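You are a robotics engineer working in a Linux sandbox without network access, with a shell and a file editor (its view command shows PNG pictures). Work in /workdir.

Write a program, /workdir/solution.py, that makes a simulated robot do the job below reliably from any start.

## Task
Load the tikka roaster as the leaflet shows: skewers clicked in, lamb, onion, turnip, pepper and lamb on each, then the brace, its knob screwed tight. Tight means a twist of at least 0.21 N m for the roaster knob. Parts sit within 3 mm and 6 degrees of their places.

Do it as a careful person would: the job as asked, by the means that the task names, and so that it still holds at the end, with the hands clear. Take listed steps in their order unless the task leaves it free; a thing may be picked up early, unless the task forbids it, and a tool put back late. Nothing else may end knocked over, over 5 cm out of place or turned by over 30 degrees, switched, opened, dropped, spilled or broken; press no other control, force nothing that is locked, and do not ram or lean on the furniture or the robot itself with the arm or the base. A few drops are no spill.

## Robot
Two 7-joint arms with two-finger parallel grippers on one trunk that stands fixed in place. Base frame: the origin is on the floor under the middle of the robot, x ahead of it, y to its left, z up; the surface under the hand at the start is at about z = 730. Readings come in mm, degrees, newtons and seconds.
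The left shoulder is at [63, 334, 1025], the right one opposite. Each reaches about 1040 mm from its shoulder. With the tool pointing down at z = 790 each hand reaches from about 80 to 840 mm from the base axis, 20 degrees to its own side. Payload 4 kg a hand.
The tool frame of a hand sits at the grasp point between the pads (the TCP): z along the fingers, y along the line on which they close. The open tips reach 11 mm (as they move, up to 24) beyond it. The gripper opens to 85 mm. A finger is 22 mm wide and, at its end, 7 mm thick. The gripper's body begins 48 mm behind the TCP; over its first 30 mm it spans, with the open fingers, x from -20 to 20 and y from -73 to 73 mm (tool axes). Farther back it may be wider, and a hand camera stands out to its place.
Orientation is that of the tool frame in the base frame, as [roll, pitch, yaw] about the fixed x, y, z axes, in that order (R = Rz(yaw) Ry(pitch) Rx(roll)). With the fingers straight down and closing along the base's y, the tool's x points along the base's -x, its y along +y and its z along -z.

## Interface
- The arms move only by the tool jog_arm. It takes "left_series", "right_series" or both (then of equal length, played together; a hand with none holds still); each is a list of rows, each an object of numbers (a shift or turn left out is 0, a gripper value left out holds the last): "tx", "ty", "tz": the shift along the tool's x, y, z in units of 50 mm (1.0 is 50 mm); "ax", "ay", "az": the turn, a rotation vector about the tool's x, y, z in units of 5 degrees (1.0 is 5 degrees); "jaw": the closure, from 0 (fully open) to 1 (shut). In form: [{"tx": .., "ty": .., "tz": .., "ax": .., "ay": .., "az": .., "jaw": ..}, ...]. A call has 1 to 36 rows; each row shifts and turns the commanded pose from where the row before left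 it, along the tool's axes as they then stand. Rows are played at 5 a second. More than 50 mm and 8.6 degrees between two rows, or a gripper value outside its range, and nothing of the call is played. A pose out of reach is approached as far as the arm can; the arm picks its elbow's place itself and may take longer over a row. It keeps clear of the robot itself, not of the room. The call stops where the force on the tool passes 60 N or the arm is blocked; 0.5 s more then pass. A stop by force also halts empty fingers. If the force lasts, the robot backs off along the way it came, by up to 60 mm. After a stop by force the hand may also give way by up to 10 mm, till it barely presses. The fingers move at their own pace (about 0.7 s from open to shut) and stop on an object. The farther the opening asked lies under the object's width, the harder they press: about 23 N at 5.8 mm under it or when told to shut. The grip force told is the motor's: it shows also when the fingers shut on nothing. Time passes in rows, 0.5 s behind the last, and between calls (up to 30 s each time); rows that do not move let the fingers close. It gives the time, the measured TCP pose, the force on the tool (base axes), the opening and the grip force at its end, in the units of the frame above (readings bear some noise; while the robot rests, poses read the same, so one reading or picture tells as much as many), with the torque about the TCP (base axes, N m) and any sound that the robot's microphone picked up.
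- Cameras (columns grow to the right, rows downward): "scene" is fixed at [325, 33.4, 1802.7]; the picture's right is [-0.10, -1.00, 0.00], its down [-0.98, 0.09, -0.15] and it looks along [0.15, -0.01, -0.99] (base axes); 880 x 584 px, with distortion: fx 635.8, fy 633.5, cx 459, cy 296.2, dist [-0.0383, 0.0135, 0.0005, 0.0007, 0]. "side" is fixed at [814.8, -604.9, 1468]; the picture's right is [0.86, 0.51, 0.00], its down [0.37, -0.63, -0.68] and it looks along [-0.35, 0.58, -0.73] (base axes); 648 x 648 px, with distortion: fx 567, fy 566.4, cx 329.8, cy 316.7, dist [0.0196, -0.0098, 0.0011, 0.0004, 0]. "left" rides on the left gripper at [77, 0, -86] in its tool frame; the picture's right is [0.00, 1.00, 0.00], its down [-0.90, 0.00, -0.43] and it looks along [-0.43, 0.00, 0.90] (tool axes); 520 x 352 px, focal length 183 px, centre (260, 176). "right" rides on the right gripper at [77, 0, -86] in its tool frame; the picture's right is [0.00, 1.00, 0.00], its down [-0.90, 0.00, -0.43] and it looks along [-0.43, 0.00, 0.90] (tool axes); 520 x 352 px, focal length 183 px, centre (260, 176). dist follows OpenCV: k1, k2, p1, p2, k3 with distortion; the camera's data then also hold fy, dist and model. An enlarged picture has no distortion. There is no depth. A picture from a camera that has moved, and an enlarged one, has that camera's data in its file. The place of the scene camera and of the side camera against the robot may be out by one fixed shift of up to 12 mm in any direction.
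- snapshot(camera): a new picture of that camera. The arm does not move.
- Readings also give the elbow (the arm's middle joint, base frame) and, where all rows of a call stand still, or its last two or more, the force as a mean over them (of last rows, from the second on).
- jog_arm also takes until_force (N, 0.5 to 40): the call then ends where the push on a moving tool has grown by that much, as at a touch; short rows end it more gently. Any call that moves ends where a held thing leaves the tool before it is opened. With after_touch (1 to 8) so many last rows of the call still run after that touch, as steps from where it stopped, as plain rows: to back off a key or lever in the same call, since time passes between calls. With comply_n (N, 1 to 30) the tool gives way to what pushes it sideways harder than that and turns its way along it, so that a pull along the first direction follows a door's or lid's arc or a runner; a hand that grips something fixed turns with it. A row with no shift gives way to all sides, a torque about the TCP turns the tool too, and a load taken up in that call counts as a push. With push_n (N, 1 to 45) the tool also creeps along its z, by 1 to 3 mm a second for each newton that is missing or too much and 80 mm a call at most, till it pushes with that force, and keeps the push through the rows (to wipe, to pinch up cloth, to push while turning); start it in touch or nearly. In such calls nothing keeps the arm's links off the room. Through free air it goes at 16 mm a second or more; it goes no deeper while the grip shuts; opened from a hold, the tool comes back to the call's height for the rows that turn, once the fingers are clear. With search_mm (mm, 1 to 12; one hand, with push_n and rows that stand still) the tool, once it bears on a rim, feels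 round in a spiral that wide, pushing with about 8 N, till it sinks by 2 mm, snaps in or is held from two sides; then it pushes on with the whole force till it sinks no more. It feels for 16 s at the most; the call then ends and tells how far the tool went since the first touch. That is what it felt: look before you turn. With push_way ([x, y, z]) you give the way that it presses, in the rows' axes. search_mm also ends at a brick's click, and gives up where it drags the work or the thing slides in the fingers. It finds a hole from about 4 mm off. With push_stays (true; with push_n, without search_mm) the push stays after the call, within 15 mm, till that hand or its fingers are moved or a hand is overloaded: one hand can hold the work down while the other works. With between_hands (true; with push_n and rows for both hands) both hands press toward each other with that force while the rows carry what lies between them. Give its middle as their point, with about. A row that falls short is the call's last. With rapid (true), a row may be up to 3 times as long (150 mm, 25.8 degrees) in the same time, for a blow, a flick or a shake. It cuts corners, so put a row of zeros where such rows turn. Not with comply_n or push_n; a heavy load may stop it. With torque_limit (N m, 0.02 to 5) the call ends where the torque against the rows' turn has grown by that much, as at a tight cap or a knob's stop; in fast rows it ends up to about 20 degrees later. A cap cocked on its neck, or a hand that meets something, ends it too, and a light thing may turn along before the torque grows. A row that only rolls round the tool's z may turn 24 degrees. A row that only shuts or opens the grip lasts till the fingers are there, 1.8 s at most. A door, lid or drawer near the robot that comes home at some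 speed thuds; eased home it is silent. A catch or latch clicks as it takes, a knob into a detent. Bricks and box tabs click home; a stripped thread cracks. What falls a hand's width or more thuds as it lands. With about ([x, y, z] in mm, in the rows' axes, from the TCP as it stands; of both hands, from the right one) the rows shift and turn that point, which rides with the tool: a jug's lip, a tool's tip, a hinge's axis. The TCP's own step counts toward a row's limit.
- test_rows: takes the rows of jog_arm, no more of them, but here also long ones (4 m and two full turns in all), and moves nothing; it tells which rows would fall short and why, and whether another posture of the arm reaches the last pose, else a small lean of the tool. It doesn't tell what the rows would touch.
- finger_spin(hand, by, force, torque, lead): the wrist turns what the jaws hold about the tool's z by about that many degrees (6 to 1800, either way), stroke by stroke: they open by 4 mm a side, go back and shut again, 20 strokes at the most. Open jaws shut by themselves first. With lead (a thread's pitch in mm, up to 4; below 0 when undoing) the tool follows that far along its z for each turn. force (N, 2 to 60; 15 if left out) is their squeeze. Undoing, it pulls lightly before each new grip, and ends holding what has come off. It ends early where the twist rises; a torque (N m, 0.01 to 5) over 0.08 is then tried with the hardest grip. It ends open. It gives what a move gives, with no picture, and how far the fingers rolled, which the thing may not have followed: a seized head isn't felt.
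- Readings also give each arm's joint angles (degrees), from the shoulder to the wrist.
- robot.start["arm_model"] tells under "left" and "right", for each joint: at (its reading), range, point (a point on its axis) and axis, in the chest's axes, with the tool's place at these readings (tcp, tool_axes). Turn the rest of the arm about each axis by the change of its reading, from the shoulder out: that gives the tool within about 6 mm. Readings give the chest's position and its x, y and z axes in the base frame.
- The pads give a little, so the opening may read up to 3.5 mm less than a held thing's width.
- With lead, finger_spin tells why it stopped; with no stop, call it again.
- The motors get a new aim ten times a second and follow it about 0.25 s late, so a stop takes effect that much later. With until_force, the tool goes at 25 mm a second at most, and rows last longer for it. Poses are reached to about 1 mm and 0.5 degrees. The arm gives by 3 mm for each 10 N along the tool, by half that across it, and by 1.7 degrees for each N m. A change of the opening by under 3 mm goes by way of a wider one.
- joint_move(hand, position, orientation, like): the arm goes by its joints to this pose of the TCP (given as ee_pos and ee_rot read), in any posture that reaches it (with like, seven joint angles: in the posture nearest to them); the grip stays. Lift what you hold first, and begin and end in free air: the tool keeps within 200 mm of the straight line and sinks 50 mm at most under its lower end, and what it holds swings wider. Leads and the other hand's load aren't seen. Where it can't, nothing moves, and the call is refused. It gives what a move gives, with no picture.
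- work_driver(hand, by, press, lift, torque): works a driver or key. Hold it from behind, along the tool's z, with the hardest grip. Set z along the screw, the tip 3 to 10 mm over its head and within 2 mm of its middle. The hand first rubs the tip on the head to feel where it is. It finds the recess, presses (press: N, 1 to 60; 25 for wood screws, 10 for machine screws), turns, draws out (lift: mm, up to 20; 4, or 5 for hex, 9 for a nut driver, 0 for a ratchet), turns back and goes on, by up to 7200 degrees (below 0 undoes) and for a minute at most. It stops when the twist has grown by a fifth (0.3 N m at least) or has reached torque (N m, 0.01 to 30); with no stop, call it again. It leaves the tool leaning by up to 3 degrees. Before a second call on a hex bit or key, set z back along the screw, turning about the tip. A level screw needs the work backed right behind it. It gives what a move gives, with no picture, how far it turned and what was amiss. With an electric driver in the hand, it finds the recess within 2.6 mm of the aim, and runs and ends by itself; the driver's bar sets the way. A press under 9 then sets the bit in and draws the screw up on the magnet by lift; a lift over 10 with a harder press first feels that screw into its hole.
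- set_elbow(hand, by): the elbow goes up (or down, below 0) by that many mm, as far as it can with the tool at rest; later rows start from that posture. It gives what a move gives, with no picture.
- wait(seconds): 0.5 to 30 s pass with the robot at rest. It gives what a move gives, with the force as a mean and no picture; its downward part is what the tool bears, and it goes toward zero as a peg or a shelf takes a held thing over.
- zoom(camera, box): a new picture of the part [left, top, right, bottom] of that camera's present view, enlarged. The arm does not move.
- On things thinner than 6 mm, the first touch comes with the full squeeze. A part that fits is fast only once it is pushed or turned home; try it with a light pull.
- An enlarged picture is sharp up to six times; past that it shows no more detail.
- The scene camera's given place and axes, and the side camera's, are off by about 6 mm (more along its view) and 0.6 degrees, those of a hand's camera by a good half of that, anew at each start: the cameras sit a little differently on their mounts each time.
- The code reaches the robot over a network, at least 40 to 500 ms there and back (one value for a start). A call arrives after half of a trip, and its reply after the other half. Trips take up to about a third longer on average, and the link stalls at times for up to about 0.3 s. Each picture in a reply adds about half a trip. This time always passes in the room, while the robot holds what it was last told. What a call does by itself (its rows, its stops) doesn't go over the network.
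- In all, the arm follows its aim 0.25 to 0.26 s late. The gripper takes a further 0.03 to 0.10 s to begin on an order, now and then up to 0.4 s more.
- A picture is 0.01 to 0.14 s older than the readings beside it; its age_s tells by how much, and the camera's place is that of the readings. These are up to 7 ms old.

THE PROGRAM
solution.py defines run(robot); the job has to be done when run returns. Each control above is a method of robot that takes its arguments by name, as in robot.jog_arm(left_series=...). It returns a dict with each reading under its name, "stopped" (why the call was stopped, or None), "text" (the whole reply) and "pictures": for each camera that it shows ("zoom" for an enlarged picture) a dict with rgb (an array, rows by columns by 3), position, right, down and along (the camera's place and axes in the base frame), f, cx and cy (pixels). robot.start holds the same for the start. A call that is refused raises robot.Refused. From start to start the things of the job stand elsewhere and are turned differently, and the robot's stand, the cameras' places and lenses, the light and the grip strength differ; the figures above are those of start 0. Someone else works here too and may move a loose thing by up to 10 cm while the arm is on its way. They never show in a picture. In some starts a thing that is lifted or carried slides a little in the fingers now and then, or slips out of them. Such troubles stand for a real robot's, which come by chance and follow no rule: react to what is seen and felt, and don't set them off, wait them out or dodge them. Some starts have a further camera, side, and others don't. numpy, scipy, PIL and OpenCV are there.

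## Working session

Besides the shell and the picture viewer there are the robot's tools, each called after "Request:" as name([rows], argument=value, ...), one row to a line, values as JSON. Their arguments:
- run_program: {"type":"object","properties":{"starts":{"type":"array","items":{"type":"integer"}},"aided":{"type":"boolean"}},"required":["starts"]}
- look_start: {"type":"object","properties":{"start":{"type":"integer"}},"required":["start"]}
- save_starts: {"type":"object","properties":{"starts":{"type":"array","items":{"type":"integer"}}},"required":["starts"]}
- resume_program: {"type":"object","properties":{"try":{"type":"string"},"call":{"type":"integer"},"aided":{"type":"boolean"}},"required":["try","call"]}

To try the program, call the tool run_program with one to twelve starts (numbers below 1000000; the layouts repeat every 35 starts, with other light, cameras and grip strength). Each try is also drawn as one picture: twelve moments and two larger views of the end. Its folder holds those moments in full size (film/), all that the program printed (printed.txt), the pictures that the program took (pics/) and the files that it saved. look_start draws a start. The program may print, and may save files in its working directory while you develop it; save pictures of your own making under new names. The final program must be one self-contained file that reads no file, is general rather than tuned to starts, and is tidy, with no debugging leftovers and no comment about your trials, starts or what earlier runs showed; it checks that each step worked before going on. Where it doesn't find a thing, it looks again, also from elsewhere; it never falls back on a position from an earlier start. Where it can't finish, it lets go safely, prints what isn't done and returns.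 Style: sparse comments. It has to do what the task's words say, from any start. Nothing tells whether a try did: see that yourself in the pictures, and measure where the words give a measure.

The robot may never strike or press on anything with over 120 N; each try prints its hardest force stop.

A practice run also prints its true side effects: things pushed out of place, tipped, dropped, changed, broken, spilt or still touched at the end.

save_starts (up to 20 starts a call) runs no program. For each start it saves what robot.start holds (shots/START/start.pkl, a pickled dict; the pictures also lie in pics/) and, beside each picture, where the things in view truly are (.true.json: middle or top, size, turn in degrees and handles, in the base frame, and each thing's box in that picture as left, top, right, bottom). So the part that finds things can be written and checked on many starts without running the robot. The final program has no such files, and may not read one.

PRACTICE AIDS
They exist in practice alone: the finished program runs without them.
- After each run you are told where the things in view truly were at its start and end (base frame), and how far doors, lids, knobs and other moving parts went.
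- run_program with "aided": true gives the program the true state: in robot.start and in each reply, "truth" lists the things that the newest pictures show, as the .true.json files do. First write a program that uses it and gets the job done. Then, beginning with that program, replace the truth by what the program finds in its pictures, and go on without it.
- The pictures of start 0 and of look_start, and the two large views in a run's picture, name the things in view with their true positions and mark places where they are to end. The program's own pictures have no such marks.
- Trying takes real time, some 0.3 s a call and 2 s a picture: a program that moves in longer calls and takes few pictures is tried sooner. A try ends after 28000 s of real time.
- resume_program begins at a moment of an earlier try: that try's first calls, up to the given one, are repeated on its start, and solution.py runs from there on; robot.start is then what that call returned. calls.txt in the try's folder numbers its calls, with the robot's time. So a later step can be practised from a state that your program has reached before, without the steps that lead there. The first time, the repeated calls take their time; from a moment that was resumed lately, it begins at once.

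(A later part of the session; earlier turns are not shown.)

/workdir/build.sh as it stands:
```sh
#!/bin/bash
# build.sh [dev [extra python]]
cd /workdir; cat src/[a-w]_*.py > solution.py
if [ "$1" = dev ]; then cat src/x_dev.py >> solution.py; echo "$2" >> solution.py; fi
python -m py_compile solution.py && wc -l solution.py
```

```bash
cd /workdir && cat src/e_scene.py src/f_arm.py
```

```text
class Roaster:
    """The dish with its post; stacks holds None for an empty socket, else the pieces on that skewer."""

    def __init__(self):
        self.pose, self.stacks = None, [None] * 3
        self.braced = self.tight = False

    @property
    def at(self):
        return self.pose[:3, 3]

    def holds(self, point):
        return norm((point - self.at)[:2]) < 88

    def top(self, slot):
        return COLLAR + sum(piece.height for piece in self.stacks[slot])

    def lacking(self):
        """The kinds of the parts still to be fitted, in their order."""
        kinds = [Skewer] * self.stacks.count(None)
        kinds += [kind for layer, kind in enumerate(LAYERS) for stack in self.stacks if len(stack or []) <= layer]
        return kinds + [Brace] * (not self.braced) + [Knob] * (not self.tight)

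    def add(self, part, seat):
        slot = norm(SOCKETS - seat[:3, 3], axis=1).argmin()
        if isinstance(part, Skewer):
            self.stacks[slot] = []
        elif isinstance(part, Piece):
            self.stacks[slot].append(part)
        self.braced |= isinstance(part, Brace)

    def fittings(self, eye):
        """The outline of what shows how the roaster is turned."""
        if self.braced:
            return silhouette(placed(self.brace_seats()[0], Brace.plan), 4, eye)
        lines = []
        for slot, socket in enumerate(SOCKETS):
            if self.stacks[slot] is None:
                lines += [circle(socket + BOSS * UP, 4.4, 12, 1), circle(socket + BOSS * UP, 8.85, 16, -1)]
            else:
                lines.append(Skewer.rod(socket + (self.top(slot) + 8) * UP, socket + (COLLAR + ROD) * UP, eye))
            if self.stacks[slot] == []:
                lines.append(circle(socket + (COLLAR - 1) * UP, 10, 20))
        return np.vstack(lines)

    def outline(self, eye):
        lines = [circle(RIM * UP, 96, 72, 1), circle(RIM * UP, 92, 48, 1), circle(STUD * UP, 3, 16),
                 flanks((SHOULDER + 5) * UP, (STUD - 3) * UP, [4], 4, eye), self.fittings(eye)]
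        if not self.braced:
            lines += [circle(SHOULDER * UP, 7, 20), flanks(100 * UP, (SHOULDER - 4) * UP, [7.3], 12, eye)]
        return np.vstack(lines)

    def hulls(self):
        """What stands up from the dish, as convex bodies."""
        posts = [(np.zeros(3), 8, 12, STUD)]
        for slot, stack in enumerate(self.stacks):
            if stack is not None:
                posts += [(SOCKETS[slot], 3, COLLAR, COLLAR + ROD), (SOCKETS[slot], 10, BOSS, COLLAR)]
            if stack:
                posts.append((SOCKETS[slot], 22, COLLAR, self.top(slot)))
        return [apply(self.pose, np.vstack([circle(at + z * UP, radius, 8)[:, :3] for z in heights]))
                for at, radius, *heights in posts]

    def body(self):
        parts = [balls(circle(z * UP, 93, 100)[:, :3], 3) for z in (8, RIM - 3)]
        parts += [column(12 * UP, (SHOULDER - 5) * UP, 7.3), column(SHOULDER * UP, (STUD - 4) * UP, 4),
                  balls(SOCKETS + 10 * UP, 10)]
        for slot, socket in enumerate(SOCKETS):
            if self.stacks[slot] is not None:
                parts.append(placed_balls(frame(socket + COLLAR * UP), Skewer.body))
            if self.stacks[slot]:
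                parts += [column(edge + (COLLAR + 8) * UP, edge + (self.top(slot) - 8) * UP, 8, 8)
                          for edge in circle(socket, 12, 8)[:, :3]]
        return placed_balls(self.pose, np.vstack(parts))

    def fit(self, shots, reaches, rim_only=False):
        def moved(x):
            return self.pose @ frame([x[0], x[1], 0], spin(2, x[2]))

        def model(x, shot):
            return placed(moved(x), self.outline(seen_from(moved(x), shot))[:72 if rim_only else None])

        x, quality = fit_outline(shots, model, np.zeros(3), [6, 6, 3], reaches)
        self.pose = moved(x)
        return quality

    def refit(self, shot, reaches):
        """Corrects the pose by a picture; returns False, and leaves it, unless that shows the roaster close to it."""
        before = self.pose
        if self.fit([shot], reaches) > 0.35 and norm((self.pose - before)[:3, 3]) < 5:
            return True
        self.pose = before
        return False

    def find(self, shots):
        """Looks for the black dish anywhere on the counter."""
        points = grid(COUNTER + RIM * UP, COUNTER_REACH, 4)
        black = colour_share("black", shots, points)
        found = peaks(mean_over(black, disc(23, 18)) - mean_over(black, disc(29, 26)), points, 0.45, 150)
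        if found:
            self.pose = frame(found[0][0] - RIM * UP, np.eye(3) if self.pose is None else self.pose[:3, :3])
            self.fit(shots, [10, 6, 3], rim_only=True)
        return bool(found)

    def find_turn(self, shots, slack, margin=0.0):
        """Turns the roaster to where its fittings show, if they show there better by a margin; returns whether."""
        poses = self.pose @ frame(R=spin(2, np.arange(-60, 60, 0.5).reshape(8, 30)))
        scores = np.mean([[edge_score([shot], self.fittings(seen_from(some[15], shot)), some, slack) for some in poses]
                          for shot in shots], 0).ravel()
        better = scores.max() > scores[len(scores) // 2] + margin
        if better:
            self.pose = poses.reshape(-1, 4, 4)[scores.argmax()]
        return better

    def calibrate(self, camera, shots):
        """Fits the roaster's pose and the camera's mount together; returns whether they fit well."""
        def model(x, shot, count=None):
            camera.mount = nudged(MOUNT, x[4:])
            self.pose = pose @ frame(x[:3], spin(2, x[3]))
            return placed(self.pose, self.outline(seen_from(self.pose, shot))[:count])

        pose = self.pose
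        x = fit_outline(shots, lambda x, shot: model(x, shot, 72), np.zeros(10), [10, 10, 1, 0.1, 4, 4, 4, 0.4, 0.4, 0.4],
                        [12, 6, 3])[0]
        model(x, shots[0])
        self.find_turn(shots, 2)
        pose, x[:4] = self.pose, 0
        pose[2, 3] = TABLE
        x, quality = fit_outline(shots, model, x, [5, 5, 0.3, 3, 5, 5, 5, 1, 1, 1], [6, 4, 3, 2, 1, 0.8])
        model(x, shots[0])
        self.pose[2, 3] = TABLE
        camera.calibrated = quality > 0.5
        if not camera.calibrated:
            camera.mount = MOUNT
        return camera.calibrated

    @staticmethod
    def brace_seats():
        return frame((SHOULDER + 4) * UP, THIRDS @ spin(2, 180))

    def goal(self, part):
        """Where this part may go next."""
        if isinstance(part, Brace):
            return Goal(self, self.brace_seats(), STUD - SHOULDER, 5)
        if isinstance(part, Knob):
            return Goal(self, frame((STUD + 4) * UP, ALL_ROUND), 6, 0)
        layers = [-1 if stack is None else len(stack) for stack in self.stacks]
        slots = np.flatnonzero(np.array(layers) == min(layers))
        if isinstance(part, Skewer):
            height, rise, slack = COLLAR, 13, 0
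        else:
            height, rise = self.top(slots[0]) + part.height / 2, COLLAR + ROD - self.top(slots[0])
            slack = rise - 24
        seats = frame(SOCKETS[slots, None] + height * UP, ALL_ROUND).reshape(-1, 4, 4)
        return Goal(self, seats, rise, slack)


class Goal:
    """Seats in a base's frame. A part enters rise above its seat and may be let go slack above it."""

    def __init__(self, base, seats, rise, slack):
        self.base, self.seats, self.rise, self.slack = base, seats, rise, slack
        self.costs = np.zeros(len(seats))

    def shun(self, seat):
        self.costs += 2 * (norm(self.seats - seat, axis=(1, 2)) < 0.8)


class Scene:
    def __init__(self, wall):
        self.roaster, self.wall = Roaster(), wall
        self.parts, self.misses = [], []
        self.leaflet = self.stand = self.puck = self.bare = None

    def furniture(self):
        """The leaflet's wedge: its face and its two sides."""
        if self.leaflet is None:
            return np.zeros((0, 4))
        edges = np.linspace(LEAFLET[:2], LEAFLET[:1:-1], 26)
        face = balls(np.linspace(edges[:, 0], edges[:, 1], 36), 5)
        sides = [column(top * [1, 1, 0], top, 5, 14) for top in edges[::2].reshape(-1, 3)]
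        return placed_balls(self.leaflet, np.vstack([face, *sides]) * [1, 0.985, 1, 1] + [3, 0, -2, 0])

    def obstacles(self, skip=None):
        found = [self.furniture(), self.roaster.body()]
        found += [placed_balls(part.pose, part.body) for part in self.parts if part is not skip]
        if self.stand is not None:
            found.append(placed_balls(self.stand, balls(grid(-8 * UP, (18, 72), 9), 8)))
        if self.puck is not None and not isinstance(skip, Brace):
            found.append(placed_balls(self.puck, Brace.body[:17]))
        return np.vstack(found)

    def wall_gap(self, points):
        return (self.wall[:3, 3] - points) @ self.wall[:3, 1]

    def mask(self, shot, loaded=True):
        """Blanks out the leaflet's drawings and, if asked, what is loaded on the roaster."""
        shot.hide([apply(self.leaflet, LEAFLET), *(self.roaster.hulls() if loaded else [])])

    def find_roaster(self, shots):
        """Looks for the roaster afresh; returns whether it was found."""
        roaster, before = self.roaster, self.roaster.pose
        for shot in shots:
            self.mask(shot, loaded=False)
        if roaster.find(shots):
            roaster.find_turn(shots, 2)
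            if roaster.fit(shots, [4, 2.5, 1.5]) > 0.35:
                return True
        roaster.pose = before
        return False

    def missed(self, part):
        """The grips that went wrong on such a part in this place."""
        return [grip for other, grip in self.misses if type(other) is type(part) and other.beside(part)]

    def doubt(self, part):
        return part.doubt + 0.25 * len(self.missed(part))

    def search(self, kind, shots, centre=COUNTER, reach=COUNTER_REACH):
        centre = np.r_[centre[:2], TABLE]
        for shot in shots:
            self.mask(shot, loaded=kind is not Brace)
        found = kind.search(self, shots, centre, reach)
        sure = [part for part in found if not self.missed(part)]
        if kind in FALLEN and len(sure) < self.roaster.lacking().count(kind):
            for shot, part in product(shots, sure):
                shot.hide(apply(part.pose, part.hulls))
            found += FALLEN[kind].search(self, shots, centre, reach)
        return [part for part in found if self.wall_gap(part.middle) > 8]

    def resting_places(self, part):
        """Where a part can be put down: its stand, or bare places within easy reach; upright, on its side or as it lay."""
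        if part.origin is not None:
            return [Goal(Part(part.origin), frame(R=part.turns), 30, 0)]
        points, bare = self.bare
        nearest = cKDTree(self.obstacles(part)[:, :2]).query(points[..., :2])[0]
        score = np.minimum(nearest, 110) - 0.15 * norm(points[..., :2] - [450, 30], axis=-1)
        score -= 400 * (1 - spread_over(bare, disc(10)))
        ways = [(np.eye(3), 100 * isinstance(part, Skewer)), (part.lay, 4)]
        if isinstance(part, Piece):
            ways += [(spin(0, 90) @ turn, 2) for turn in part.turns[:4]]
        seats = frame(R=np.concatenate([ALL_ROUND @ turn for turn, _ in ways])) @ frame(-part.focus)
        seats = shifted(seats, -np.outer(apply(seats, part.hulls.reshape(-1, 3))[..., 2].min(-1), UP))
        goals = []
        for spot, value in peaks(score, points, score.max() - 45, 110)[:3]:
            goals.append(Goal(Part(frame(spot)), seats, 20, 0))
            goals[-1].costs += np.repeat([cost for _, cost in ways], len(ALL_ROUND)) + (score.max() - value) / 30
        return goals


AXES = ("tx", "ty", "tz", "ax", "ay", "az")
OPEN = 85.2


def turn_between(a, b):
    return Rotation.from_matrix(a[:3, :3].T @ b[:3, :3]).as_rotvec(degrees=True)


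class Arm:
    def __init__(self, robot, readings, name):
        self.robot, self.readings, self.name = robot, readings, name
        self.side = 1 if name == "left" else -1
        self.kinematics = Kinematics(self.side, readings["chest position"])
        self.camera = Camera()
        self.rest = frame([350, 320 if name == "left" else -380, TABLE + 280], down(0, 0))
        self.parked = apply(self.rest, np.array([[0, 0, 0], [0, 0, -150], [0, 0, -310], [-150, 0, -370]]))
        self.load, self.way_out, self.heard = None, [], ""

    def call(self, control, **arguments):
        reply = getattr(self.robot, control)(**arguments)
        self.readings.update(reply)
        self.heard += " ".join(line for line in reply["text"].splitlines() if line.startswith("heard"))
        return reply

    def reading(self, name):
        return np.array(self.readings[f"{self.name}_{name}"], float)

    @property
    def tool(self):
        return frame(self.reading("ee_pos"), Rotation.from_euler("xyz", self.reading("ee_rot"), degrees=True).as_matrix())

    @property
    def joints(self):
        return self.reading("joint angles")

    @property
    def opening(self):
        return float(self.reading("grip_width"))

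    @property
    def squeeze(self):
        return float(self.reading("finger_force"))

    @property
    def holding(self):
        return self.squeeze > 1.8 and self.opening > 2

    @property
    def resting(self):
        return norm(self.tool - self.rest) < 15

    def play(self, rows, **options):
        """Plays rows; returns whether they ran to their end."""
        for first in range(0, len(rows), 36):
            stopped = self.call("jog_arm", **{self.name + "_series": rows[first:first + 36]}, **options)["stopped"]
            self.check_load()
            if stopped:
                return False
        return True

    def check_load(self):
        if self.load and not self.holding:
            raise Setback(f"the {self.load.kind} left the fingers")
        if self.load:
            self.load.pose = self.tool @ self.load.held

    def jog(self, *legs, opening=None, **options):
        """Moves in straight lines; each leg is a pose and the millimetres to a row."""
        rows, at = [], self.tool
        for target, step in legs:
            shift, turn = (target[:3, 3] - at[:3, 3]) @ at[:3, :3], turn_between(at, target)
            count = int(max(norm(shift) / step, norm(turn) / 7)) + 1
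            for i in range(count):
                along = shift @ rotation(turn * i / count)
                rows.append(dict(zip(AXES, (np.r_[along / 50, turn / 5] / count).tolist())))
            at = target
        if opening is not None:
            rows[0]["jaw"] = 1 - opening / OPEN
        return self.play(rows + [{}], **options)

    def distance_to(self, target):
        return norm((self.tool - target)[:3, 3])

    def move(self, *legs, opening=None):
        target = legs[-1][0]
        arrived = self.jog(*legs, opening=opening)
        if arrived and self.distance_to(target) > 6:
            arrived = self.jog((target, 12))
        if not arrived or self.distance_to(target) > 12:
            raise Setback(f"the {self.name} hand didn't get where it was sent")

    def align(self, target):
        for _ in range(3):
            if self.distance_to(target) > 0.6 or norm(turn_between(self.tool, target)) > 0.6:
                self.move((target, 8))

    def swing(self, target, posture):
        angles = Rotation.from_matrix(target[:3, :3]).as_euler("xyz", degrees=True)
        reply = self.call("joint_move", hand=self.name, position=target[:3, 3].tolist(),
                          orientation=angles.tolist(), like=posture.tolist())
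        self.check_load()
        if reply["stopped"] or self.distance_to(target) > 12:
            raise Setback(f"the {self.name} arm was stopped on its way")
        self.play([{}])

    def set_opening(self, *widths):
        self.play([{"jaw": 1 - float(np.clip(width / OPEN, 0, 1))} for width in widths] + [{}])

    def grasp(self, part):
        """Shuts on a part; food is squeezed only as hard as it bears."""
        held = inverse(self.tool) @ part.pose
        span = part.span(held)
        least = min(span, part.width)
        if part.firm:
            self.set_opening(0)
        else:
            asked = span - part.pinch
            self.set_opening(span + 3, asked)
            for _ in range(4):
                if 8 < self.squeeze < 21 or asked < least - 7:
                    break
                asked += -3.1 if self.squeeze < 2.5 else (self.squeeze - 14) / 5.5
                self.set_opening(asked)
        if self.squeeze < 5 or not least - 4 < self.opening < span + 5:
            raise Setback(f"the fingers missed the {part.kind}")
        held[1, 3] -= apply(held, part.handle[None])[0, 1]
        self.load, part.gripped, part.held = part, held, held

    def release(self, margin):
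        opening, self.load = max(self.opening, self.load.width, 11) + margin, None
        self.set_opening(opening)

    def look(self, point=None, radius=None, box=None):
        """A picture of the hand's camera: all of it, a box, or what lies within a radius of a point."""
        if point is not None:
            q = apply(inverse(self.tool @ self.camera.mount), point[None])[0]
            half = np.clip(radius * FOCAL * norm(q) / q[2] ** 2, 29.5, PICTURE[1] / 2) * PICTURE / PICTURE[1]
            middle = np.clip(q[:2] / q[2] * FOCAL + PICTURE / 2, half, PICTURE - half)
            box = np.r_[middle - half, middle + half].round().astype(int).tolist()
        if box is None:
            picture = self.call("snapshot", camera=self.name)["pictures"][self.name]
        else:
            picture = self.call("zoom", camera=self.name, box=box)["pictures"]["zoom"]
        return Shot(picture, self.camera, self.tool, self.opening)

    def look_past_load(self, *where):
        shot = self.look(*where)
        if self.load:
            shot.hide(apply(self.load.pose, self.load.hulls))
        return shot
```

```bash
cd /workdir && cat src/g_plan.py; cat dev/rod.py
```

```text
SAFE, HOVER = TABLE + 185, TABLE + 220
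FAR = 25.0


def gaps(poses, boxes, obstacles):
    """The least distance, up to FAR, between boxes set at each of the poses and the balls."""
    flat = poses.reshape(-1, 4, 4).astype(np.float32)
    least = np.full(len(flat), FAR)
    low, high = boxes[:, 0].min(0) - FAR - 12, boxes[:, 1].max(0) + FAR + 12
    for first in range(0, len(flat), 200):
        some = flat[first:first + 200]
        local = (obstacles[:, :3].astype(np.float32) - some[:, None, :3, 3]) @ some[:, :3, :3]
        i, j = np.nonzero(((local > low) & (local < high)).all(-1))
        beyond = np.abs(local[i, j, None] - boxes.mean(1)) - np.ptp(boxes, axis=1) / 2
        distance = norm(np.maximum(beyond, 0), axis=-1) + np.minimum(beyond.max(-1), 0)
        np.minimum.at(least, first + i, distance.min(1) - obstacles[j, 3])
    return least.reshape(poses.shape[:-2])


def crowding(gap):
    return (over(6, gap) / 3) ** 2 + over(FAR, gap) / 80


def extremities(opening, part=None, held=None):
    """Corners of the hand and of its load, in the tool frame."""
    hand = box_corners(hand_boxes(opening)).reshape(-1, 3)
    if part is None:
        return hand
    load = apply(held, part.hulls.reshape(-1, 3))
    return np.concatenate([np.broadcast_to(hand, load.shape[:-2] + hand.shape), load], -2)


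def raised(tools, corners, way=UP, level=HOVER):
    """The tool poses, moved along a way until all corners are above a level."""
    short = level - apply(tools, corners)[..., 2].min(-1)
    return shifted(tools, (over(short, 0) / way[..., 2])[..., None] * way)


def between(a, b, count):
    """Poses from a to b, which are turned alike."""
    return a + np.linspace(0, 1, count).reshape((-1,) + (1,) * a.ndim) * (b - a)


def viewpoint(target, R, ahead, height, aside=0.0):
    """Tool poses at a height from which the camera sees a target so many degrees ahead of straight down."""
    camera = R @ MOUNT[:3, 3]
    forward = unit(np.cross(UP, R[..., 1]))
    drop = (height + camera[..., 2] - target[..., 2])[..., None]
    eye = target + drop * (UP - np.tan(np.radians(ahead))[..., None] * forward) + aside * R[..., 1]
    return frame(eye - camera, R)


class Planner:
    """Rates ways to move; a cost under 1 is easy, over 10 is hardly possible."""

    def __init__(self, scene, arms):
        self.scene, self.arms = scene, arms

    def other_arm_gap(self, arm, wrist, tools):
        other = self.arms[self.arms[0] is arm]
        hand = np.linspace(tools[..., :3, 3], wrist, 3)
        return norm(hand[..., None, :] - other.parked, axis=-1).min((0, -1))

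    def posture_cost(self, arm, postures):
        elbow, wrist, tools = arm.kinematics.forward(postures)
        elbow_gap = self.scene.wall_gap(elbow)
        terms = [over(140, elbow_gap) / 40 + over(100, elbow_gap) / 8, over(90, self.scene.wall_gap(wrist)) / 15,
                 over(170, elbow[..., 1] * arm.side) / 80, over(220, wrist[..., 0]) / 50,
                 over(225, self.other_arm_gap(arm, wrist, tools)) / 12, postures[..., 5] < 0]
        return arm.kinematics.strain(postures) + sum(term ** 2 for term in terms)

    def ease(self, arm, path):
        """Postures at the first of a path's poses (its first axis), and their costs along all of it."""
        postures = arm.kinematics.postures(path)
        cost = self.posture_cost(arm, postures).max(0) + (over(np.ptp(postures, axis=0).max(-1), 70) / 30) ** 2
        return postures[0], cost + np.abs(postures[0] - arm.joints).max(-1) / 400

    def clearance(self, tools, opening, obstacles):
        boxes = hand_boxes(opening)
        corners = apply(tools, box_corners(boxes).reshape(-1, 3))
        flat = np.minimum(self.scene.wall_gap(corners).min(-1) + 2, corners[..., 80:, 2].min(-1) - BOARD)
        return np.minimum(gaps(tools, boxes, obstacles), flat)

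    def route_cost(self, arm, start, end):
        """The cost of going straight by the joints between postures."""
        on_way = np.linspace(*np.broadcast_arrays(start, end), 13)
        elbow, wrist, tools = arm.kinematics.forward(on_way)
        corners = apply(tools, extremities(arm.opening, arm.load, arm.load and arm.load.held))
        at = tools[..., :3, 3]
        terms = [over(SAFE, corners[..., 2].min(-1)) / 8, over(np.minimum(at[0], at[-1])[..., 2] - at[..., 2], 35) / 8,
                 over(norm(at - between(at[0], at[-1], 13), axis=-1), 130) / 30]
        for room in (self.scene.wall_gap(corners).min(-1), self.scene.wall_gap(elbow) - 80,
                     self.scene.wall_gap(wrist) - 55, self.other_arm_gap(arm, wrist, tools) - 190, at[..., 0] - 175,
                     gaps(tools, hand_boxes(arm.opening), self.scene.furniture()[::3])):
            terms.append(over(np.minimum(np.minimum(room[0], room[-1]), FAR), room) / 6)
        return sum(term ** 2 for term in terms).max(0) + np.abs(end - start).max(-1) / 400

    def stations(self, arm):
        """Easy postures in the open to pass through, with their costs."""
        at = grid(np.array([490, 150 * arm.side, HOVER + 150]), (70, 70), 140)
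        poses = frame(at[:, :, None, None], down(np.arange(0, 360, 45)[:, None], np.array([0, 25])))
        postures = arm.kinematics.postures(poses)[..., ::2, :].reshape(-1, 7)
        cost = self.posture_cost(arm, postures)
        fair = np.flatnonzero(cost < 2)
        fair = fair[::len(fair) // 120 + 1]
        return postures[fair], cost[fair] + 0.3

    def route(self, arm, path, roundabout=False):
        """Postures that lead to the start of a path, by way of one or two in the open if need be."""
        ends, end_cost = self.ease(arm, path)
        fair = np.argsort(end_cost)[:5]
        ends, end_cost = ends[fair], end_cost[fair]
        direct = end_cost + self.route_cost(arm, arm.joints, ends) + 100 * roundabout
        routes = [(direct.min(), [ends[direct.argmin()]])]
        if direct.min() > end_cost[0] + 1:
            stops, cost = self.stations(arm)
            there = cost + self.route_cost(arm, arm.joints, stops)
            onward = cost[:, None] + end_cost + self.route_cost(arm, stops[:, None], ends)
            end, onward = ends[onward.argmin(1)], onward.min(1)
            i = (there + onward - cost).argmin()
            routes.append((there[i] + onward[i] - cost[i], [stops[i], end[i]]))
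            first, last = np.argsort(there)[:10], np.argsort(onward)[:10]
            total = there[first, None] + self.route_cost(arm, stops[first, None], stops[last]) + onward[last]
            i, j = np.unravel_index(total.argmin(), total.shape)
            routes.append((total[i, j], [stops[first[i]], stops[last[j]], end[last[j]]]))
        return min(routes, key=lambda route: route[0])[1]

    def grips(self, part, handle, skew, extra):
        """Ways to take a part: the opening, the paths (hover, near, grip), the part in the hand, and the costs."""
        poses = part.pose @ frame(R=part.turns)
        R = poses[:, None, :3, :3] @ skew @ down(0, np.array(list(part.tilts), float))
        turn, tilt, floor = np.nonzero(((R[..., 2, 2] < -0.45) & (np.abs(R[..., 2, 1]) < 0.62))[..., None]
                                       & np.ones(len(part.floors), bool))
        if not len(turn):
            return
        poses, R, floors = poses[turn], R[turn, tilt], np.array(part.floors)[floor] + part.clearance
        handle = apply(poses, handle[None])[:, 0]
        across = np.clip(-12 * R[:, 2, 0], -6, 6) * (not part.firm)
        span = part.span(frame(R=skew.T))
        obstacles = self.scene.obstacles(part)
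        for margin, cost in part.margins.items():
            opening = span + margin
            lowest = -11 * np.abs(R[:, 2, 0]) - across * R[:, 2, 0] - (opening / 2 + 6) * np.abs(R[:, 2, 1])
            depth = np.maximum(fingertip(span) + (floors - handle[:, 2] - lowest) / -R[:, 2, 2], 8)
            grip = frame(handle - across[:, None] * R[..., 0] - depth[:, None] * R[..., 2], R)
            held = inverse(grip) @ poses
            near = shifted(grip, 48 * unit(UP - R[:, 2, 1:2] * R[..., 1]))
            cost = cost + np.array(list(part.tilts.values()))[tilt] + extra
            cost += (over(depth, 21) / 2.5) ** 2 + (R[:, 2, 1] / 0.35) ** 2
            cost += crowding(self.clearance(between(near, grip, 4), opening, obstacles).min(0))
            cost += np.minimum((over(1, gaps(grip, hand_boxes(opening), part.bumps)) / 2.5) ** 2, 4)
            for missed in self.scene.missed(part):
                cost += 3 * (R[..., 1] @ missed[:3, 1]) ** 4 * np.maximum(R[..., 2] @ missed[:3, 2], 0) ** 4
            fair = np.flatnonzero(cost < 20)
            for way in (np.broadcast_to(UP, (len(fair), 3)), -R[fair, :, 2]) if len(fair) else ():
                hover = raised(near[fair], extremities(opening, part, held[fair]), way)
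                rising = between(hover, near[fair], 9)
                gap = np.minimum(self.clearance(rising, opening + 10, obstacles),
                                 gaps(rising @ held[fair], part.box[None], obstacles)).min(0)
                yield opening, np.array([hover, near[fair], grip[fair]]), held[fair], cost[fair] + crowding(gap) / 2

    def options(self, part, hold, keen):
        for opening, paths, held, cost in self.grips(part, *hold):
            for arm in self.arms:
                turn = norm(paths[0, :, :3, :3] - arm.tool[:3, :3], axis=(1, 2))
                total = cost + self.ease(arm, paths)[1].min(-1) + keen * (2 if arm.resting else np.minimum(2 * turn, 1))
                for i in np.flatnonzero(total < 25):
                    yield Plan(total[i], arm=arm, opening=opening, path=paths[:, i], held=held[i], handle=hold[0])

    def picking(self, part, goal, keen=0.2):
        """The best arm and grip for a part; relay tells that it has to be put down on the way.
        keen is what it costs to turn a hand, or to call on one that rests."""
        best, known = Plan(np.inf), {}
        for hold in part.holds:
            if best.cost < hold[2] + 1:
                continue
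            for plan in sorted(self.options(part, hold, keen), key=lambda plan: plan.cost):
                if plan.cost >= best.cost:
                    break
                way = plan.arm, *plan.held[:3, 2].round(2), *plan.handle
                if way not in known:
                    known[way] = self.placing(plan.arm, part, plan.held, goal).cost
                plan.relay = known[way] > 5
                plan.cost += min(known[way], 5)
                best = min(best, plan, key=lambda plan: plan.cost)
        return best

    def placing(self, arm, part, held, goal):
        """The best seat for a part held like this, the way there (look, over, above, low), and the height to let go."""
        seated = goal.base.pose @ goal.seats @ inverse(held)
        R, span = seated[:, :3, :3], part.span(held)
        corners = extremities(span, part, held)
        tilt = np.degrees(np.arctan2(R[:, 2, 0], -R[:, 2, 2]))
        ahead = np.clip(np.clip(tilt - 12, -5, 32), tilt - 55, tilt + 10)
        look = raised(viewpoint(goal.base.at + RIM * UP, R, ahead, HOVER), corners)
        above = shifted(seated, (goal.rise + part.leeway) * UP)
        way = np.array([look, raised(above, corners, level=SAFE + 5), above, shifted(seated, goal.slack / 2 * UP)])
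        cost = goal.costs + self.ease(arm, way)[1].min(-1)
        cost += 100 * (isinstance(part, Knob) and goal.base is self.scene.roaster and held[2, 2] > -0.995)
        cost -= norm(seated[:, :2, 3] - arm.kinematics.shoulder[:2], axis=-1) / 1000 - 0.7
        fair = np.argsort(cost)[:24]
        obstacles = self.scene.obstacles(part)
        cost = cost[fair] + crowding(self.clearance(between(way[0, fair], way[1, fair], 3), span, obstacles).min(0) - 8)
        heights = np.linspace(goal.rise + 12, 0, int(goal.rise / 8) + 3)
        lowered = shifted(seated[fair, None], heights[:, None] * UP)
        gap = np.minimum.accumulate(self.clearance(lowered, span + 9, obstacles), 1)
        total = cost[:, None] + crowding(gap) + (heights / 90) ** 2 + 100 * (heights > goal.slack)
        i, j = np.unravel_index(total.argmin(), total.shape)
        path = np.array([*way[:3, fair[i]], lowered[i, j]])
        return Plan(total[i, j], seat=goal.seats[fair[i]], height=heights[j], path=path)

    def best_view(self, arm, poses, cost=0.0):
        cost = cost + self.ease(arm, poses[None])[1].min(-1)
        return poses[(cost + crowding(self.clearance(poses, arm.opening, self.scene.furniture()) - 15)).argmin()]


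class Plan:
    def __init__(self, cost, **details):
        self.cost = cost
        self.__dict__.update(details)
from off import *
from itertools import combinations
def ridge(shot, points, along, half):
    side = unit(np.cross(along, points - shot.eye))[..., None, :]
    half = np.asarray(half, float)[..., None]
    offsets = half * [-1, -0.65, 0, 0.65, 1] + [-2, 0, 0, 0, 2]
    seen = shot.colours(points[..., None, :] + offsets[..., None] * side)
    left, inner, right = seen[..., :1, :], seen[..., 1:-1, :], seen[..., -1:, :]
    contrast = np.minimum(norm(inner - left, axis=-1), norm(inner - right, axis=-1)).mean(-1)
    tint = np.ptp(inner.mean(-2), axis=-1)
    return np.tanh(over(contrast, 0.4 * norm(left - right, axis=-1)[..., 0] + 0.02) / 0.15) * (1 - np.tanh(over(tint, 0.2) / 0.1))

def bars(shot):
    blue = np.clip(200 + 90 * np.nan_to_num(shot.log[..., 2]), 0, 255).astype(np.uint8)
    ends = cv2.createLineSegmentDetector().detect(blue)[0].reshape(-1, 2, 2) + 0.5
    ends = shot.on_level(ends, TABLE + 30)
    ends = ends[norm(ends[:, 1] - ends[:, 0], axis=-1) > 14]
    along = unit(ends[:, 1] - ends[:, 0])
    ends = ends[:, None] + np.arange(-3, 3.1, 0.75)[:, None, None] * np.cross(along, UP)[:, None, None]
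    score = np.nan_to_num(ridge(shot, np.linspace(ends[:, :, 0], ends[:, :, 1], 8, axis=2), along[:, None, None], 2.8)).mean(-1)
    best = np.argsort(-score.max(1))[:25]
    best = best[score[best].max(1) > 0.35]
    return ends[best, score[best].argmax(1)]

PROFILE = np.array([(z, 2.5, 1) for z in range(8, 122, 8)] + [(z, 1.5, 1) for z in (125, 128, 131)] + [(z, 1.5, -1) for z in (137, 140, 144)]
                   + [(z, 10, 1.5) for z in (-2, -5, -8, -11)] + [(z, 3, 0.7) for z in (-20, -26)]+ [(z, 3, -0.7) for z in (-35, -40)])
def likeness(shots, foot, along):
    z, half, weight = PROFILE.T
    points = foot[..., None, :] + z[:, None] * along[..., None, :]
    values = np.array([ridge(shot, points, along[..., None, :], half) for shot in shots])
    seen = np.isfinite(values).sum(0)
    return np.nansum(values, 0) / np.maximum(seen, 2) @ weight / weight[weight > 0].sum()

def guesses(shots):
    found = []
    for (a, ends), (b, others) in combinations([(shot, bars(shot)) for shot in shots], 2):
        normals = unit(np.cross(others[:, 0] - b.eye, others[:, 1] - b.eye))
        rays = (ends - a.eye)[:, None]
        P = a.eye + rays * ((normals @ (b.eye - a.eye))[:, None] / (rays @ normals[..., None])[..., 0])[..., None]
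        good = (np.abs(P[..., 2] - TABLE - 85) < 95).all(-1) & (norm(P.mean(-2) - others.mean(1), axis=-1) < 200)
        found.append(P[good])
    P = np.concatenate(found)
    middle, along = P.mean(1), unit(P[:, 1] - P[:, 0])
    return np.r_[middle, middle], np.r_[along, -along]

def search(shots):
    middle, along = guesses(shots)
    if not len(middle): return []
    on = np.nanmean([ridge(s, middle[:,None]+np.arange(-12,13,6)[:,None]*along[:,None], along[:,None], 2.5) for s in shots], (0,2))
    keep = np.argsort(-np.nan_to_num(on))[:120]; middle, along = middle[keep], along[keep]
    feet = middle[:, None] - np.arange(0, 130, 5)[:, None] * along[:, None]
    score = likeness(shots, feet, along[:, None])
    score[(feet[..., 2] < TABLE+2) | (feet[..., 2] + ROD * along[:, None, 2] < TABLE-8)|(feet[...,2]>TABLE+70)] = 0
    feet, score = feet[np.arange(len(feet)), score.argmax(1)], score.max(1)
    out = []
    for at, value in peaks(score, np.c_[feet + 55 * along, along], 0.2, 15)[:6]:
        out.append(refine(shots, at[:3] - 55 * at[3:], at[3:])+(value,))
    return sorted(out,key=lambda o:-o[2])

def refine(shots, foot, along):
    random = np.random.default_rng(0)
    ends, spread = np.r_[foot, foot + ROD * along], 16 * np.eye(6)
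    for _ in range(10):
        tries = random.multivariate_normal(ends, spread, 150)
        score = likeness(shots, tries[:, :3], unit(tries[:, 3:] - tries[:, :3]))
        best = tries[np.argsort(-score)[:15]]
        ends, spread = best.mean(0), (best - ends).T @ (best - ends) / 15
    return ends[:3], unit(ends[3:] - ends[:3]), score.max()
if __name__=='__main__':
    ims=[]; N=int(sys.argv[1]); M=int(sys.argv[2])
    for r in runs('020'):
        A=[e for e in r.EV if e['name']=='again' and e['kind']=='Skewer']
        for e in A[N:M]:
            S=[r.shot(i,hide=False) for i in e['shots']]; sc=scene_of(e)
            for s in S: sc.mask(s)
            t=time.time(); F=search(S); t=time.time()-t
            s=S[2]; im=draw(s,None,.75); D=[]
            for o,d,v,v0 in F:
                if v<0.35 or any(norm(o+55*d-x)<20 for x in D): continue
                D.append(o+55*d)
                draw(s,o+np.outer([-7,60,ROD],d),.75,im=im); u=s.project(o); cv2.putText(im,'%.2f'%v,tuple(np.int32(np.nan_to_num(u)*.75+[8,0])),0,.45,(255,0,0))
            print(r.name,e['shots'][0],'%.1fs'%t,*['| %s %.1f %.2f'%(o.round(1),np.degrees(np.arccos(d[2])),v) for o,d,v,v0 in F[:3] if v>.35])
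            cv2.putText(im,'%s %d'%(r.name,e['shots'][0]),(2,14),0,.5,(255,255,0)); ims.append(im)
    montage(ims,4,'/workdir/v/a.png')
```

```bash
cd /workdir && cat src/h_job.py
```

```text
TILES = [[0, 0, 312, 211], [208, 0, 520, 211]]
SURVEY_SHIFTS = [(0, 0), (50, -80), (-40, 30), (70, 40)]
TIGHT = 0.3


class Unfinished(Exception):
    """The job can't be carried on."""


class Job:
    def __init__(self, robot):
        readings = dict(robot.start)
        self.arms = [Arm(robot, readings, name) for name in ("right", "left")]
        self.scene = Scene(wall=frame(self.arms[1].kinematics.shoulder + [0, 150, 0]))
        self.roaster = self.scene.roaster
        self.planner = Planner(self.scene, self.arms)
        self.surveys, self.entering, self.lost = 0, None, None
        self.troubles = Setback, robot.Refused, ValueError, IndexError, cv2.error

    # Moving

    def withdraw(self, arm):
        """Brings a hand up to hovering height, by the way it went down."""
        legs = [(pose, step) for pose, step in zip(arm.way_out, (12, 40)) if pose[2, 3] > arm.tool[2, 3] + 3]
        arm.way_out = []
        if legs:
            arm.move(*legs)
        free = raised(arm.tool, extremities(arm.opening, arm.load, arm.load and arm.load.held))
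        if free[2, 3] > arm.tool[2, 3] + 15:
            arm.move((free, 25))

    def go(self, arm, path):
        """Takes a hand to the start of a path by its joints; while that is refused, it moves on into the open."""
        self.withdraw(arm)
        for roundabout in (False, True) * 3:
            *stops, end = self.planner.route(arm, path, roundabout)
            try:
                for posture in stops:
                    arm.swing(arm.kinematics.forward(posture)[2], posture)
                if np.abs(end - arm.joints).max() > 24:
                    arm.swing(path[0], end)
                elif norm(arm.tool - path[0]) > 0.5:
                    arm.move((path[0], 45))
                return
            except arm.robot.Refused:
                if roundabout:
                    toward = np.array([490, 150 * arm.side, HOVER + 220]) - arm.tool[:3, 3]
                    arm.jog((shifted(arm.tool, np.clip(toward, -90, 110)), 35))
        arm.move((path[0], 35))

    def park(self, arm):
        if not arm.resting:
            self.go(arm, arm.rest[None])

    def travel(self, arm, path):
        for other in self.arms:
            if other is not arm and (self.surveys or other.name == "right"):
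                self.park(other)
        self.go(arm, path)

    # Looking

    def photograph(self):
        """Wide and enlarged pictures of the whole counter, from other places each time."""
        shift = SURVEY_SHIFTS[self.surveys % len(SURVEY_SHIFTS)]
        wide, tiles = [], []
        for arm, y in zip(self.arms, (-130, 270)):
            shots = []
            for x, tilt in ((370, 0), (570, 25)):
                self.travel(arm, frame([x + shift[0], y + shift[1], TABLE + 280], down(0, tilt))[None])
                if arm.opening < 80:
                    arm.set_opening(OPEN)
                shots += [arm.look(box=box) for box in (None, *TILES)]
            if not self.surveys:
                arm.camera.balance(shots, grid(np.array([380, 100, TABLE]), (110, 330), 8))
            wide += shots[::3]
            tiles += [shot for shot in shots if shot not in wide]
        self.surveys += 1
        return wide, tiles

    def take_stock(self, wide, tiles):
        self.scene.parts = [part for kind in dict.fromkeys(self.roaster.lacking())
                            for part in self.scene.search(kind, tiles)]
        points = grid(np.array([430, 60, TABLE]), (130, 300), 4)
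        self.scene.bare = points, colour_share("bare", wide, points)

    def get_to_know(self):
        for _ in SURVEY_SHIFTS:
            wide, tiles = self.photograph()
            (wall, wall_seen), (leaflet, leaflet_seen) = find_wall(wide[2:]), find_leaflet(wide)
            if wall_seen > 0.4 and leaflet_seen > 0.4 and self.roaster.find(wide):
                break
        else:
            raise Unfinished("the roaster and its leaflet weren't found")
        self.scene.wall, self.scene.leaflet = wall, leaflet
        for arm in self.arms[::-1]:
            self.calibrate(arm)
        self.scene.wall, self.scene.leaflet = find_wall(wide[2:])[0], find_leaflet(wide)[0]
        self.take_stock(wide, tiles)

    def look_round(self, arm, point, radius):
        """Pictures of a place from four sides."""
        shots = []
        for turn, tilt, aside in ((-60, 5, 90), (0, 45, -70), (0, 22, 0), (60, 5, -90)):
            turned, more = (a.ravel() for a in np.meshgrid(np.arange(-60, 61, 15), np.arange(-20, 31, 10)))
            R = down(bearing(point - arm.kinematics.shoulder) + turn + turned, tilt + more)
            poses = viewpoint(point, R, tilt + more - 14, HOVER + 15, aside)
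            self.travel(arm, self.planner.best_view(arm, poses, (turned / 80) ** 2 + (more / 25) ** 2)[None])
            if arm.opening < 80:
                arm.set_opening(OPEN)
            shots.append(arm.look(point, radius))
        return shots

    def calibrate(self, arm):
        """Finds how the hand's camera sits on its mount, from several views of the empty roaster."""
        for _ in range(4):
            if self.roaster.calibrate(arm.camera, self.look_round(arm, self.roaster.at + 25 * UP, 125)):
                return
            shot = arm.look()
            self.scene.mask(shot, loaded=False)
            if not self.roaster.find([shot]):
                self.roaster.find(self.photograph()[0])
        raise Unfinished(f"the {arm.name} camera couldn't be set by the roaster")

    def see_roaster(self, arm):
        """Brings the roaster's place up to date; returns the picture, or None if it had been moved."""
        shot = arm.look_past_load(self.roaster.at + 30 * UP, 125)
        if self.roaster.refit(shot, [4, 2.5, 1.5, 1]):
            return None if self.roaster.find_turn([shot], 1, 0.2) else shot
        for _ in range(3):
            if self.scene.find_roaster([arm.look_past_load()]):
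                return None
            arm.move((self.planner.best_view(arm, shifted(arm.tool, 70 * ALL_ROUND[..., 0] + 20 * UP)), 40))
        raise Setback("the roaster is out of sight")

    def see_load(self, arm):
        arm.load.follow(arm.look(arm.load.middle, arm.load.radius))

    def look_again(self, kind, point):
        """Searches the neighbourhood of a point afresh for parts of a kind."""
        point = np.clip(point, COUNTER - [240, 300, -15], COUNTER + [130, 220, 15])
        shots = self.look_round(self.arms[int(point[1] > self.roaster.at[1])], point, 170)
        self.see_dish(shots)
        found = self.scene.search(kind, shots, point, 230)
        self.scene.parts = found + [part for part in self.scene.parts
                                    if not (isinstance(part, kind) and any(part.beside(new) for new in found))]

    def choose(self, kind):
        """The next part of a kind; an awkward one goes first, while there is a choice of places for it."""
        needed = self.roaster.lacking().count(kind)
        for again in range(2 * len(SURVEY_SHIFTS)):
            known = sorted((part for part in self.scene.parts if isinstance(part, kind)), key=self.scene.doubt)
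            known = [part for part in known[:needed] if self.scene.doubt(part) < (1.5 if again > 1 else 0.8)]
            if len(known) == needed or known and (self.lost is None or again > 1):
                self.lost = None
                return max(known, key=lambda part: lean(part.pose) / 90 + self.roaster.holds(part.at)
                           - 2 * self.scene.doubt(part))
            if again == 0 and self.lost is not None:
                self.look_again(kind, self.lost)
            elif again % 3 == 2:
                self.look_again(kind, self.roaster.at)
            else:
                wide, tiles = self.photograph()
                self.see_dish(wide)
                self.take_stock(wide, tiles)
        raise Unfinished(f"no {kind.kind} was found")

    def lose(self, part):
        self.scene.parts.remove(part)
        self.lost = part.middle

    def see_dish(self, shots):
        """Checks by its rim that the roaster still stands where it stood."""
        before = self.roaster.pose
        rim = placed(before, self.roaster.outline(UP)[:72])
        shots = [shot for shot in shots if np.isfinite(views_of([shot], rim[:, :3], 1.4)).mean() > 0.5]
        if shots and edge_score(shots, rim, np.eye(4), 3) < 0.35:
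            self.scene.find_roaster(shots)

    # Taking

    def examine(self, plan, part):
        """Two close views of a part, the second from above the grip."""
        arm, hover = plan.arm, plan.path[0]
        aside = self.planner.best_view(arm, shifted(hover, np.outer([-80, 80], unit(hover[:3, 1] * [1, 1, 0]))))
        self.travel(arm, np.array([aside, *plan.path]))
        if arm.opening < 60:
            arm.set_opening(70)
        shots = [arm.look(part.middle, max(part.radius, 75))]
        arm.move((hover, 40))
        self.see_dish([arm.look()])
        return shots + [arm.look(part.middle, max(part.radius, 75))]

    def locate(self, part, shots):
        before = part.pose
        if not part.locate(self.scene, shots):
            part.pose = before
            self.lose(part)
            raise Setback(f"the {part.kind} isn't where it was seen")

    def plan_pick(self, part, keen):
        plan = self.planner.picking(part, self.roaster.goal(part), keen)
        if plan.cost > 16:
            raise Setback(f"there is no safe grip on the {part.kind}")
        return plan

    def pick(self, part):
        grip = np.zeros((4, 4))
        try:
            plan = self.plan_pick(part, 0.2)
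            grip = plan.path[2]
            shots = self.examine(plan, part)
            self.locate(part, shots)
            plan = self.plan_pick(part, 0.5)
            for _ in range(2):
                arm, grip = plan.arm, plan.path[2]
                self.travel(arm, plan.path)
                arm.way_out = [plan.path[1], plan.path[0]]
                arm.move((plan.path[1], 35), opening=plan.opening)
                shots.append(arm.look(part.middle, part.radius))
                self.locate(part, shots)
                plan = self.plan_pick(part, 3)
                if plan.arm is arm and norm(turn_between(arm.tool, plan.path[1])) < 18:
                    self.take(arm, part, plan)
                    return plan
            raise Setback(f"the way the {part.kind} lies is unclear")
        except Setback:
            self.scene.misses.append((type(part)(part.pose), grip))
            raise

    def take(self, arm, part, plan):
        _, near, grip = plan.path
        out = unit((near - grip)[:3, 3])
        if arm.distance_to(near) > 2 or abs(arm.opening - plan.opening) > 3:
            arm.move((near, 10), opening=plan.opening)
        part.handle, part.lay = plan.handle, part.pose[:3, :3]
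        part.pose = grip @ plan.held
        spare = max(part.thin * (fingertip(part.width) - apply(plan.held, part.handle[None])[0, 2]), 4)
        free = arm.jog((shifted(grip, 28 * out), 5), until_force=4) and arm.jog((shifted(grip, 5 * out), 4), until_force=4)
        if not (free and arm.jog((shifted(grip, -5 * part.thin * out), 1.5), until_force=3.5)):
            early = over((arm.tool - grip)[:3, 3] @ out, spare)
            if early > part.vagueness:
                raise Setback(f"a finger met something beside the {part.kind}")
            part.pose = shifted(part.pose, early * out)
            arm.move((shifted(arm.tool, (fingertip(part.width) - fingertip(plan.opening) + 0.4) * out), 2))
        try:
            arm.grasp(part)
            if type(part) is Brace and part.at[2] > TABLE + 15:
                self.scene.puck = part.pose
                self.grip_deeper(arm, part, plan.opening)
        except Setback:
            arm.set_opening(plan.opening)
            raise
        self.withdraw(arm)

    def grip_deeper(self, arm, brace, opening):
        """Draws the brace out past the edge of its puck, where the fingers can reach below it."""
        start = arm.tool
        out = 17 * unit((apply(brace.pose, brace.handle[None])[0] - brace.at) * [1, 1, 0])
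        drawn = shifted(start, out)
        deep = shifted(drawn, -9 * UP)
        if self.planner.clearance(deep, opening, self.scene.obstacles(brace)) < 6:
            return
        arm.move((shifted(start, 2.5 * UP), 2.5), (shifted(drawn, 2.5 * UP), 6), (shifted(drawn, 0.5 * UP), 1))
        arm.release(opening - brace.width)
        arm.jog((deep, 1.5), until_force=3.5)
        arm.way_out = [shifted(pose, out) for pose in arm.way_out]
        arm.grasp(brace)

    # Fitting

    def put_down(self, arm):
        part = arm.load
        self.see_load(arm)
        plan = min((self.planner.placing(arm, part, part.held, goal) for goal in self.scene.resting_places(part)),
                   key=lambda plan: plan.cost)
        if plan.cost > 25:
            self.park(arm)
            return self.let_go(arm)
        _, over_it, above, low = plan.path
        self.travel(arm, plan.path[1:])
        arm.way_out = [above, over_it]
        arm.move((above, 30))
        arm.align(above)
        arm.jog((shifted(low, 8 * UP), 5), (shifted(low, -4 * UP), 1.5), until_force=3.5)
        arm.move((shifted(arm.tool, UP), 2))
        arm.release(12)
        self.withdraw(arm)

    def let_go(self, arm):
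        """Lowers the load straight down till something bears it, and leaves it there."""
        part, arm.way_out = arm.load, [arm.tool]
        lowest = apply(arm.tool, extremities(arm.opening, part, part.held))[:, 2].min()
        arm.jog((shifted(arm.tool, (TABLE - 3 - lowest) * UP), 5), until_force=3.5)
        arm.release(12)
        self.lose(part)
        self.withdraw(arm)

    def enter(self, arm, part, goal, seated, height):
        """Lowers a part onto its seat; returns whether it got far enough to be let go."""
        def at(height):
            return shifted(seated, height * UP)

        arm.heard = ""
        if isinstance(part, Piece):
            if arm.jog((at(goal.rise + 3), 5), (at(goal.rise - 16), 2), until_force=4):
                arm.jog((at(height), 5), until_force=6)
            return arm.tool[2, 3] - seated[2, 3] < goal.rise - 11
        arm.jog((at(goal.rise + 3), 4), (at(-10), 1.2), until_force=12 if isinstance(part, Skewer) else 4)
        home = arm.tool[2, 3] - seated[2, 3] < max(goal.slack, 3.5 if isinstance(part, Skewer) else 1)
        if isinstance(part, Skewer):
            return "snap" in arm.heard or home and not arm.jog((shifted(arm.tool, 7 * UP), 0.7), until_force=3)
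        return home

    def bring(self, arm, plan, goal, by_sight, nudge):
        """Carries the load to just above its seat; returns the tool's pose at the seat, or None if the roaster moved."""
        part = arm.load

        def aim():
            seated = self.roaster.pose @ plan.seat @ inverse(part.held)
            seated = shifted(seated, nudge * unit(np.cross(UP, seated[:3, 1])))
            above = shifted(seated, (goal.rise + part.leeway) * UP)
            arm.way_out = [above, raised(above, extremities(arm.opening, part, part.held), level=SAFE + 5)]
            return seated

        self.travel(arm, plan.path)
        if by_sight:
            self.see_load(arm)
        if self.see_roaster(arm) is None:
            return None
        aim()
        arm.move((arm.way_out[1], 35), (arm.way_out[0], 25))
        if by_sight and part.firm:
            self.see_load(arm)
        shot = arm.look_past_load(self.roaster.at + 30 * UP, 125)
        in_view = np.isfinite(shot.colours(placed(self.roaster.pose, self.roaster.outline(UP))[:, :3])).mean()
        if in_view > 0.4 and not self.roaster.refit(shot, [2.5, 1.5, 1]):
            goal.shun(plan.seat)
            return None
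        seated = aim()
        arm.align(arm.way_out[0])
        return seated

    def place(self, arm):
        part = arm.load
        goal, misses = self.roaster.goal(part), 0
        for _ in range(len(part.nudges) + 3):
            blind = misses == 1 and norm((part.held - part.gripped)[:3, 3]) < 8
            if blind:
                part.held = part.gripped
            plan = self.planner.placing(arm, part, part.held, goal)
            if plan.cost > 14 or misses == len(part.nudges):
                break
            try:
                seated = self.bring(arm, plan, goal, not blind, part.nudges[misses])
            except Setback:
                if not arm.holding:
                    raise
                goal.shun(plan.seat)
                continue
            if seated is None:
                continue
            self.entering = arm, part, plan
            if self.enter(arm, part, goal, seated, plan.height):
                if isinstance(part, Knob):
                    return self.tighten(arm)
                arm.release(9)
                if not self.confirm():
                    raise Setback(f"the {part.kind} doesn't show in its place")
                return
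            print(f"The {part.kind} didn't go in; looking again.")
            self.withdraw(arm)
            self.entering, misses = None, misses + 1
        raise Setback(f"the {part.kind} couldn't be fitted from this grip")

    def confirm(self):
        """Looks whether the part last brought to the roaster sits there."""
        arm, part, plan = self.entering
        self.withdraw(arm)
        for aside in (0, 50, -50):
            arm.move((plan.path[0] @ frame([0, aside, 0]), 40), opening=70)
            shot = self.see_roaster(arm) or self.see_roaster(arm)
            part.pose = self.roaster.pose @ plan.seat
            seated = shot is not None and part.shows(shot)
            if seated:
                break
        self.entering = None
        if seated:
            self.scene.parts.remove(part)
            self.roaster.add(part, plan.seat)
        else:
            self.lose(part)
        return seated

    def tighten(self, arm):
        """Spins the knob down its thread till the twist is reached."""
        knob, arm.load, self.entering, start = arm.load, None, None, arm.tool
        for _ in range(6):
            reply = arm.call("finger_spin", hand=arm.name, by=1800, force=15, torque=TIGHT, lead=1.25)
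            if reply["stopped"]:
                break
        self.roaster.tight = "torque" in (reply["stopped"] or "") and (start - arm.tool)[2, 3] > 2
        arm.set_opening(50)
        self.lose(knob)
        if not self.roaster.tight:
            raise Setback("the knob didn't come tight")

    def recover(self):
        """Leaves both hands empty and lifted."""
        for arm in self.arms:
            if arm.load and arm.holding:
                self.entering = None
                self.withdraw(arm)
                self.put_down(arm)
            elif arm.load:
                if not self.entering:
                    self.lose(arm.load)
                arm.release(12)
            self.withdraw(arm)
        if self.entering:
            self.confirm()

    def carry_out(self):
        self.get_to_know()
        setbacks = 0
        while self.roaster.lacking():
            left = len(self.roaster.lacking())
            try:
                self.recover()
                if setbacks % 4 == 3:
                    self.see_dish(self.photograph()[0])
                plan = self.pick(self.choose(self.roaster.lacking()[0]))
                if plan.relay:
                    self.put_down(plan.arm)
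                else:
                    self.place(plan.arm)
            except self.troubles as trouble:
                print(f"Trying again: {trouble}.")
            setbacks = 0 if len(self.roaster.lacking()) < left else setbacks + 1
            if setbacks > 10:
                raise Unfinished(f"the next {self.roaster.lacking()[0].kind} couldn't be fitted")

    def stand_back(self):
        """Lets go of whatever is held and takes both hands out of the way."""
        def attempt(step, *arguments):
            try:
                step(*arguments)
            except self.troubles as trouble:
                print(f"While standing back: {trouble}.")

        for _ in range(2):
            attempt(self.recover)
        for arm in self.arms:
            if arm.load:
                attempt(self.let_go, arm)
            attempt(self.park, arm)


def run(robot):
    job = Job(robot)
    try:
        job.carry_out()
    except (Unfinished, *job.troubles) as reason:
        print(f"Stopped: {reason}.")
    job.stand_back()
    lacking = [kind.kind for kind in job.roaster.lacking()]
    print("Not done: " + ", ".join(lacking) if lacking else "The roaster is loaded and its knob is tight.")
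```

```bash
cd /workdir && cp -r src dev/src_021 && ./build.sh dev && tail -5 solution.py && wc -l solution.py
```

```text
2140 solution.py
        if 'scene' in e:
            sc=e['scene']; d=dict(vars(sc)); d['parts']=[(type(p).__name__,dict(vars(p))) for p in sc.parts]; d['misses']=[]; d['roaster']=dict(vars(sc.roaster),stacks=stk(sc.roaster)); e['scene']=d
    pickle.dump((SH,EV,CALLS),open('dev.pkl','wb'))
    _print('\n'*3000)

2140 solution.py
```

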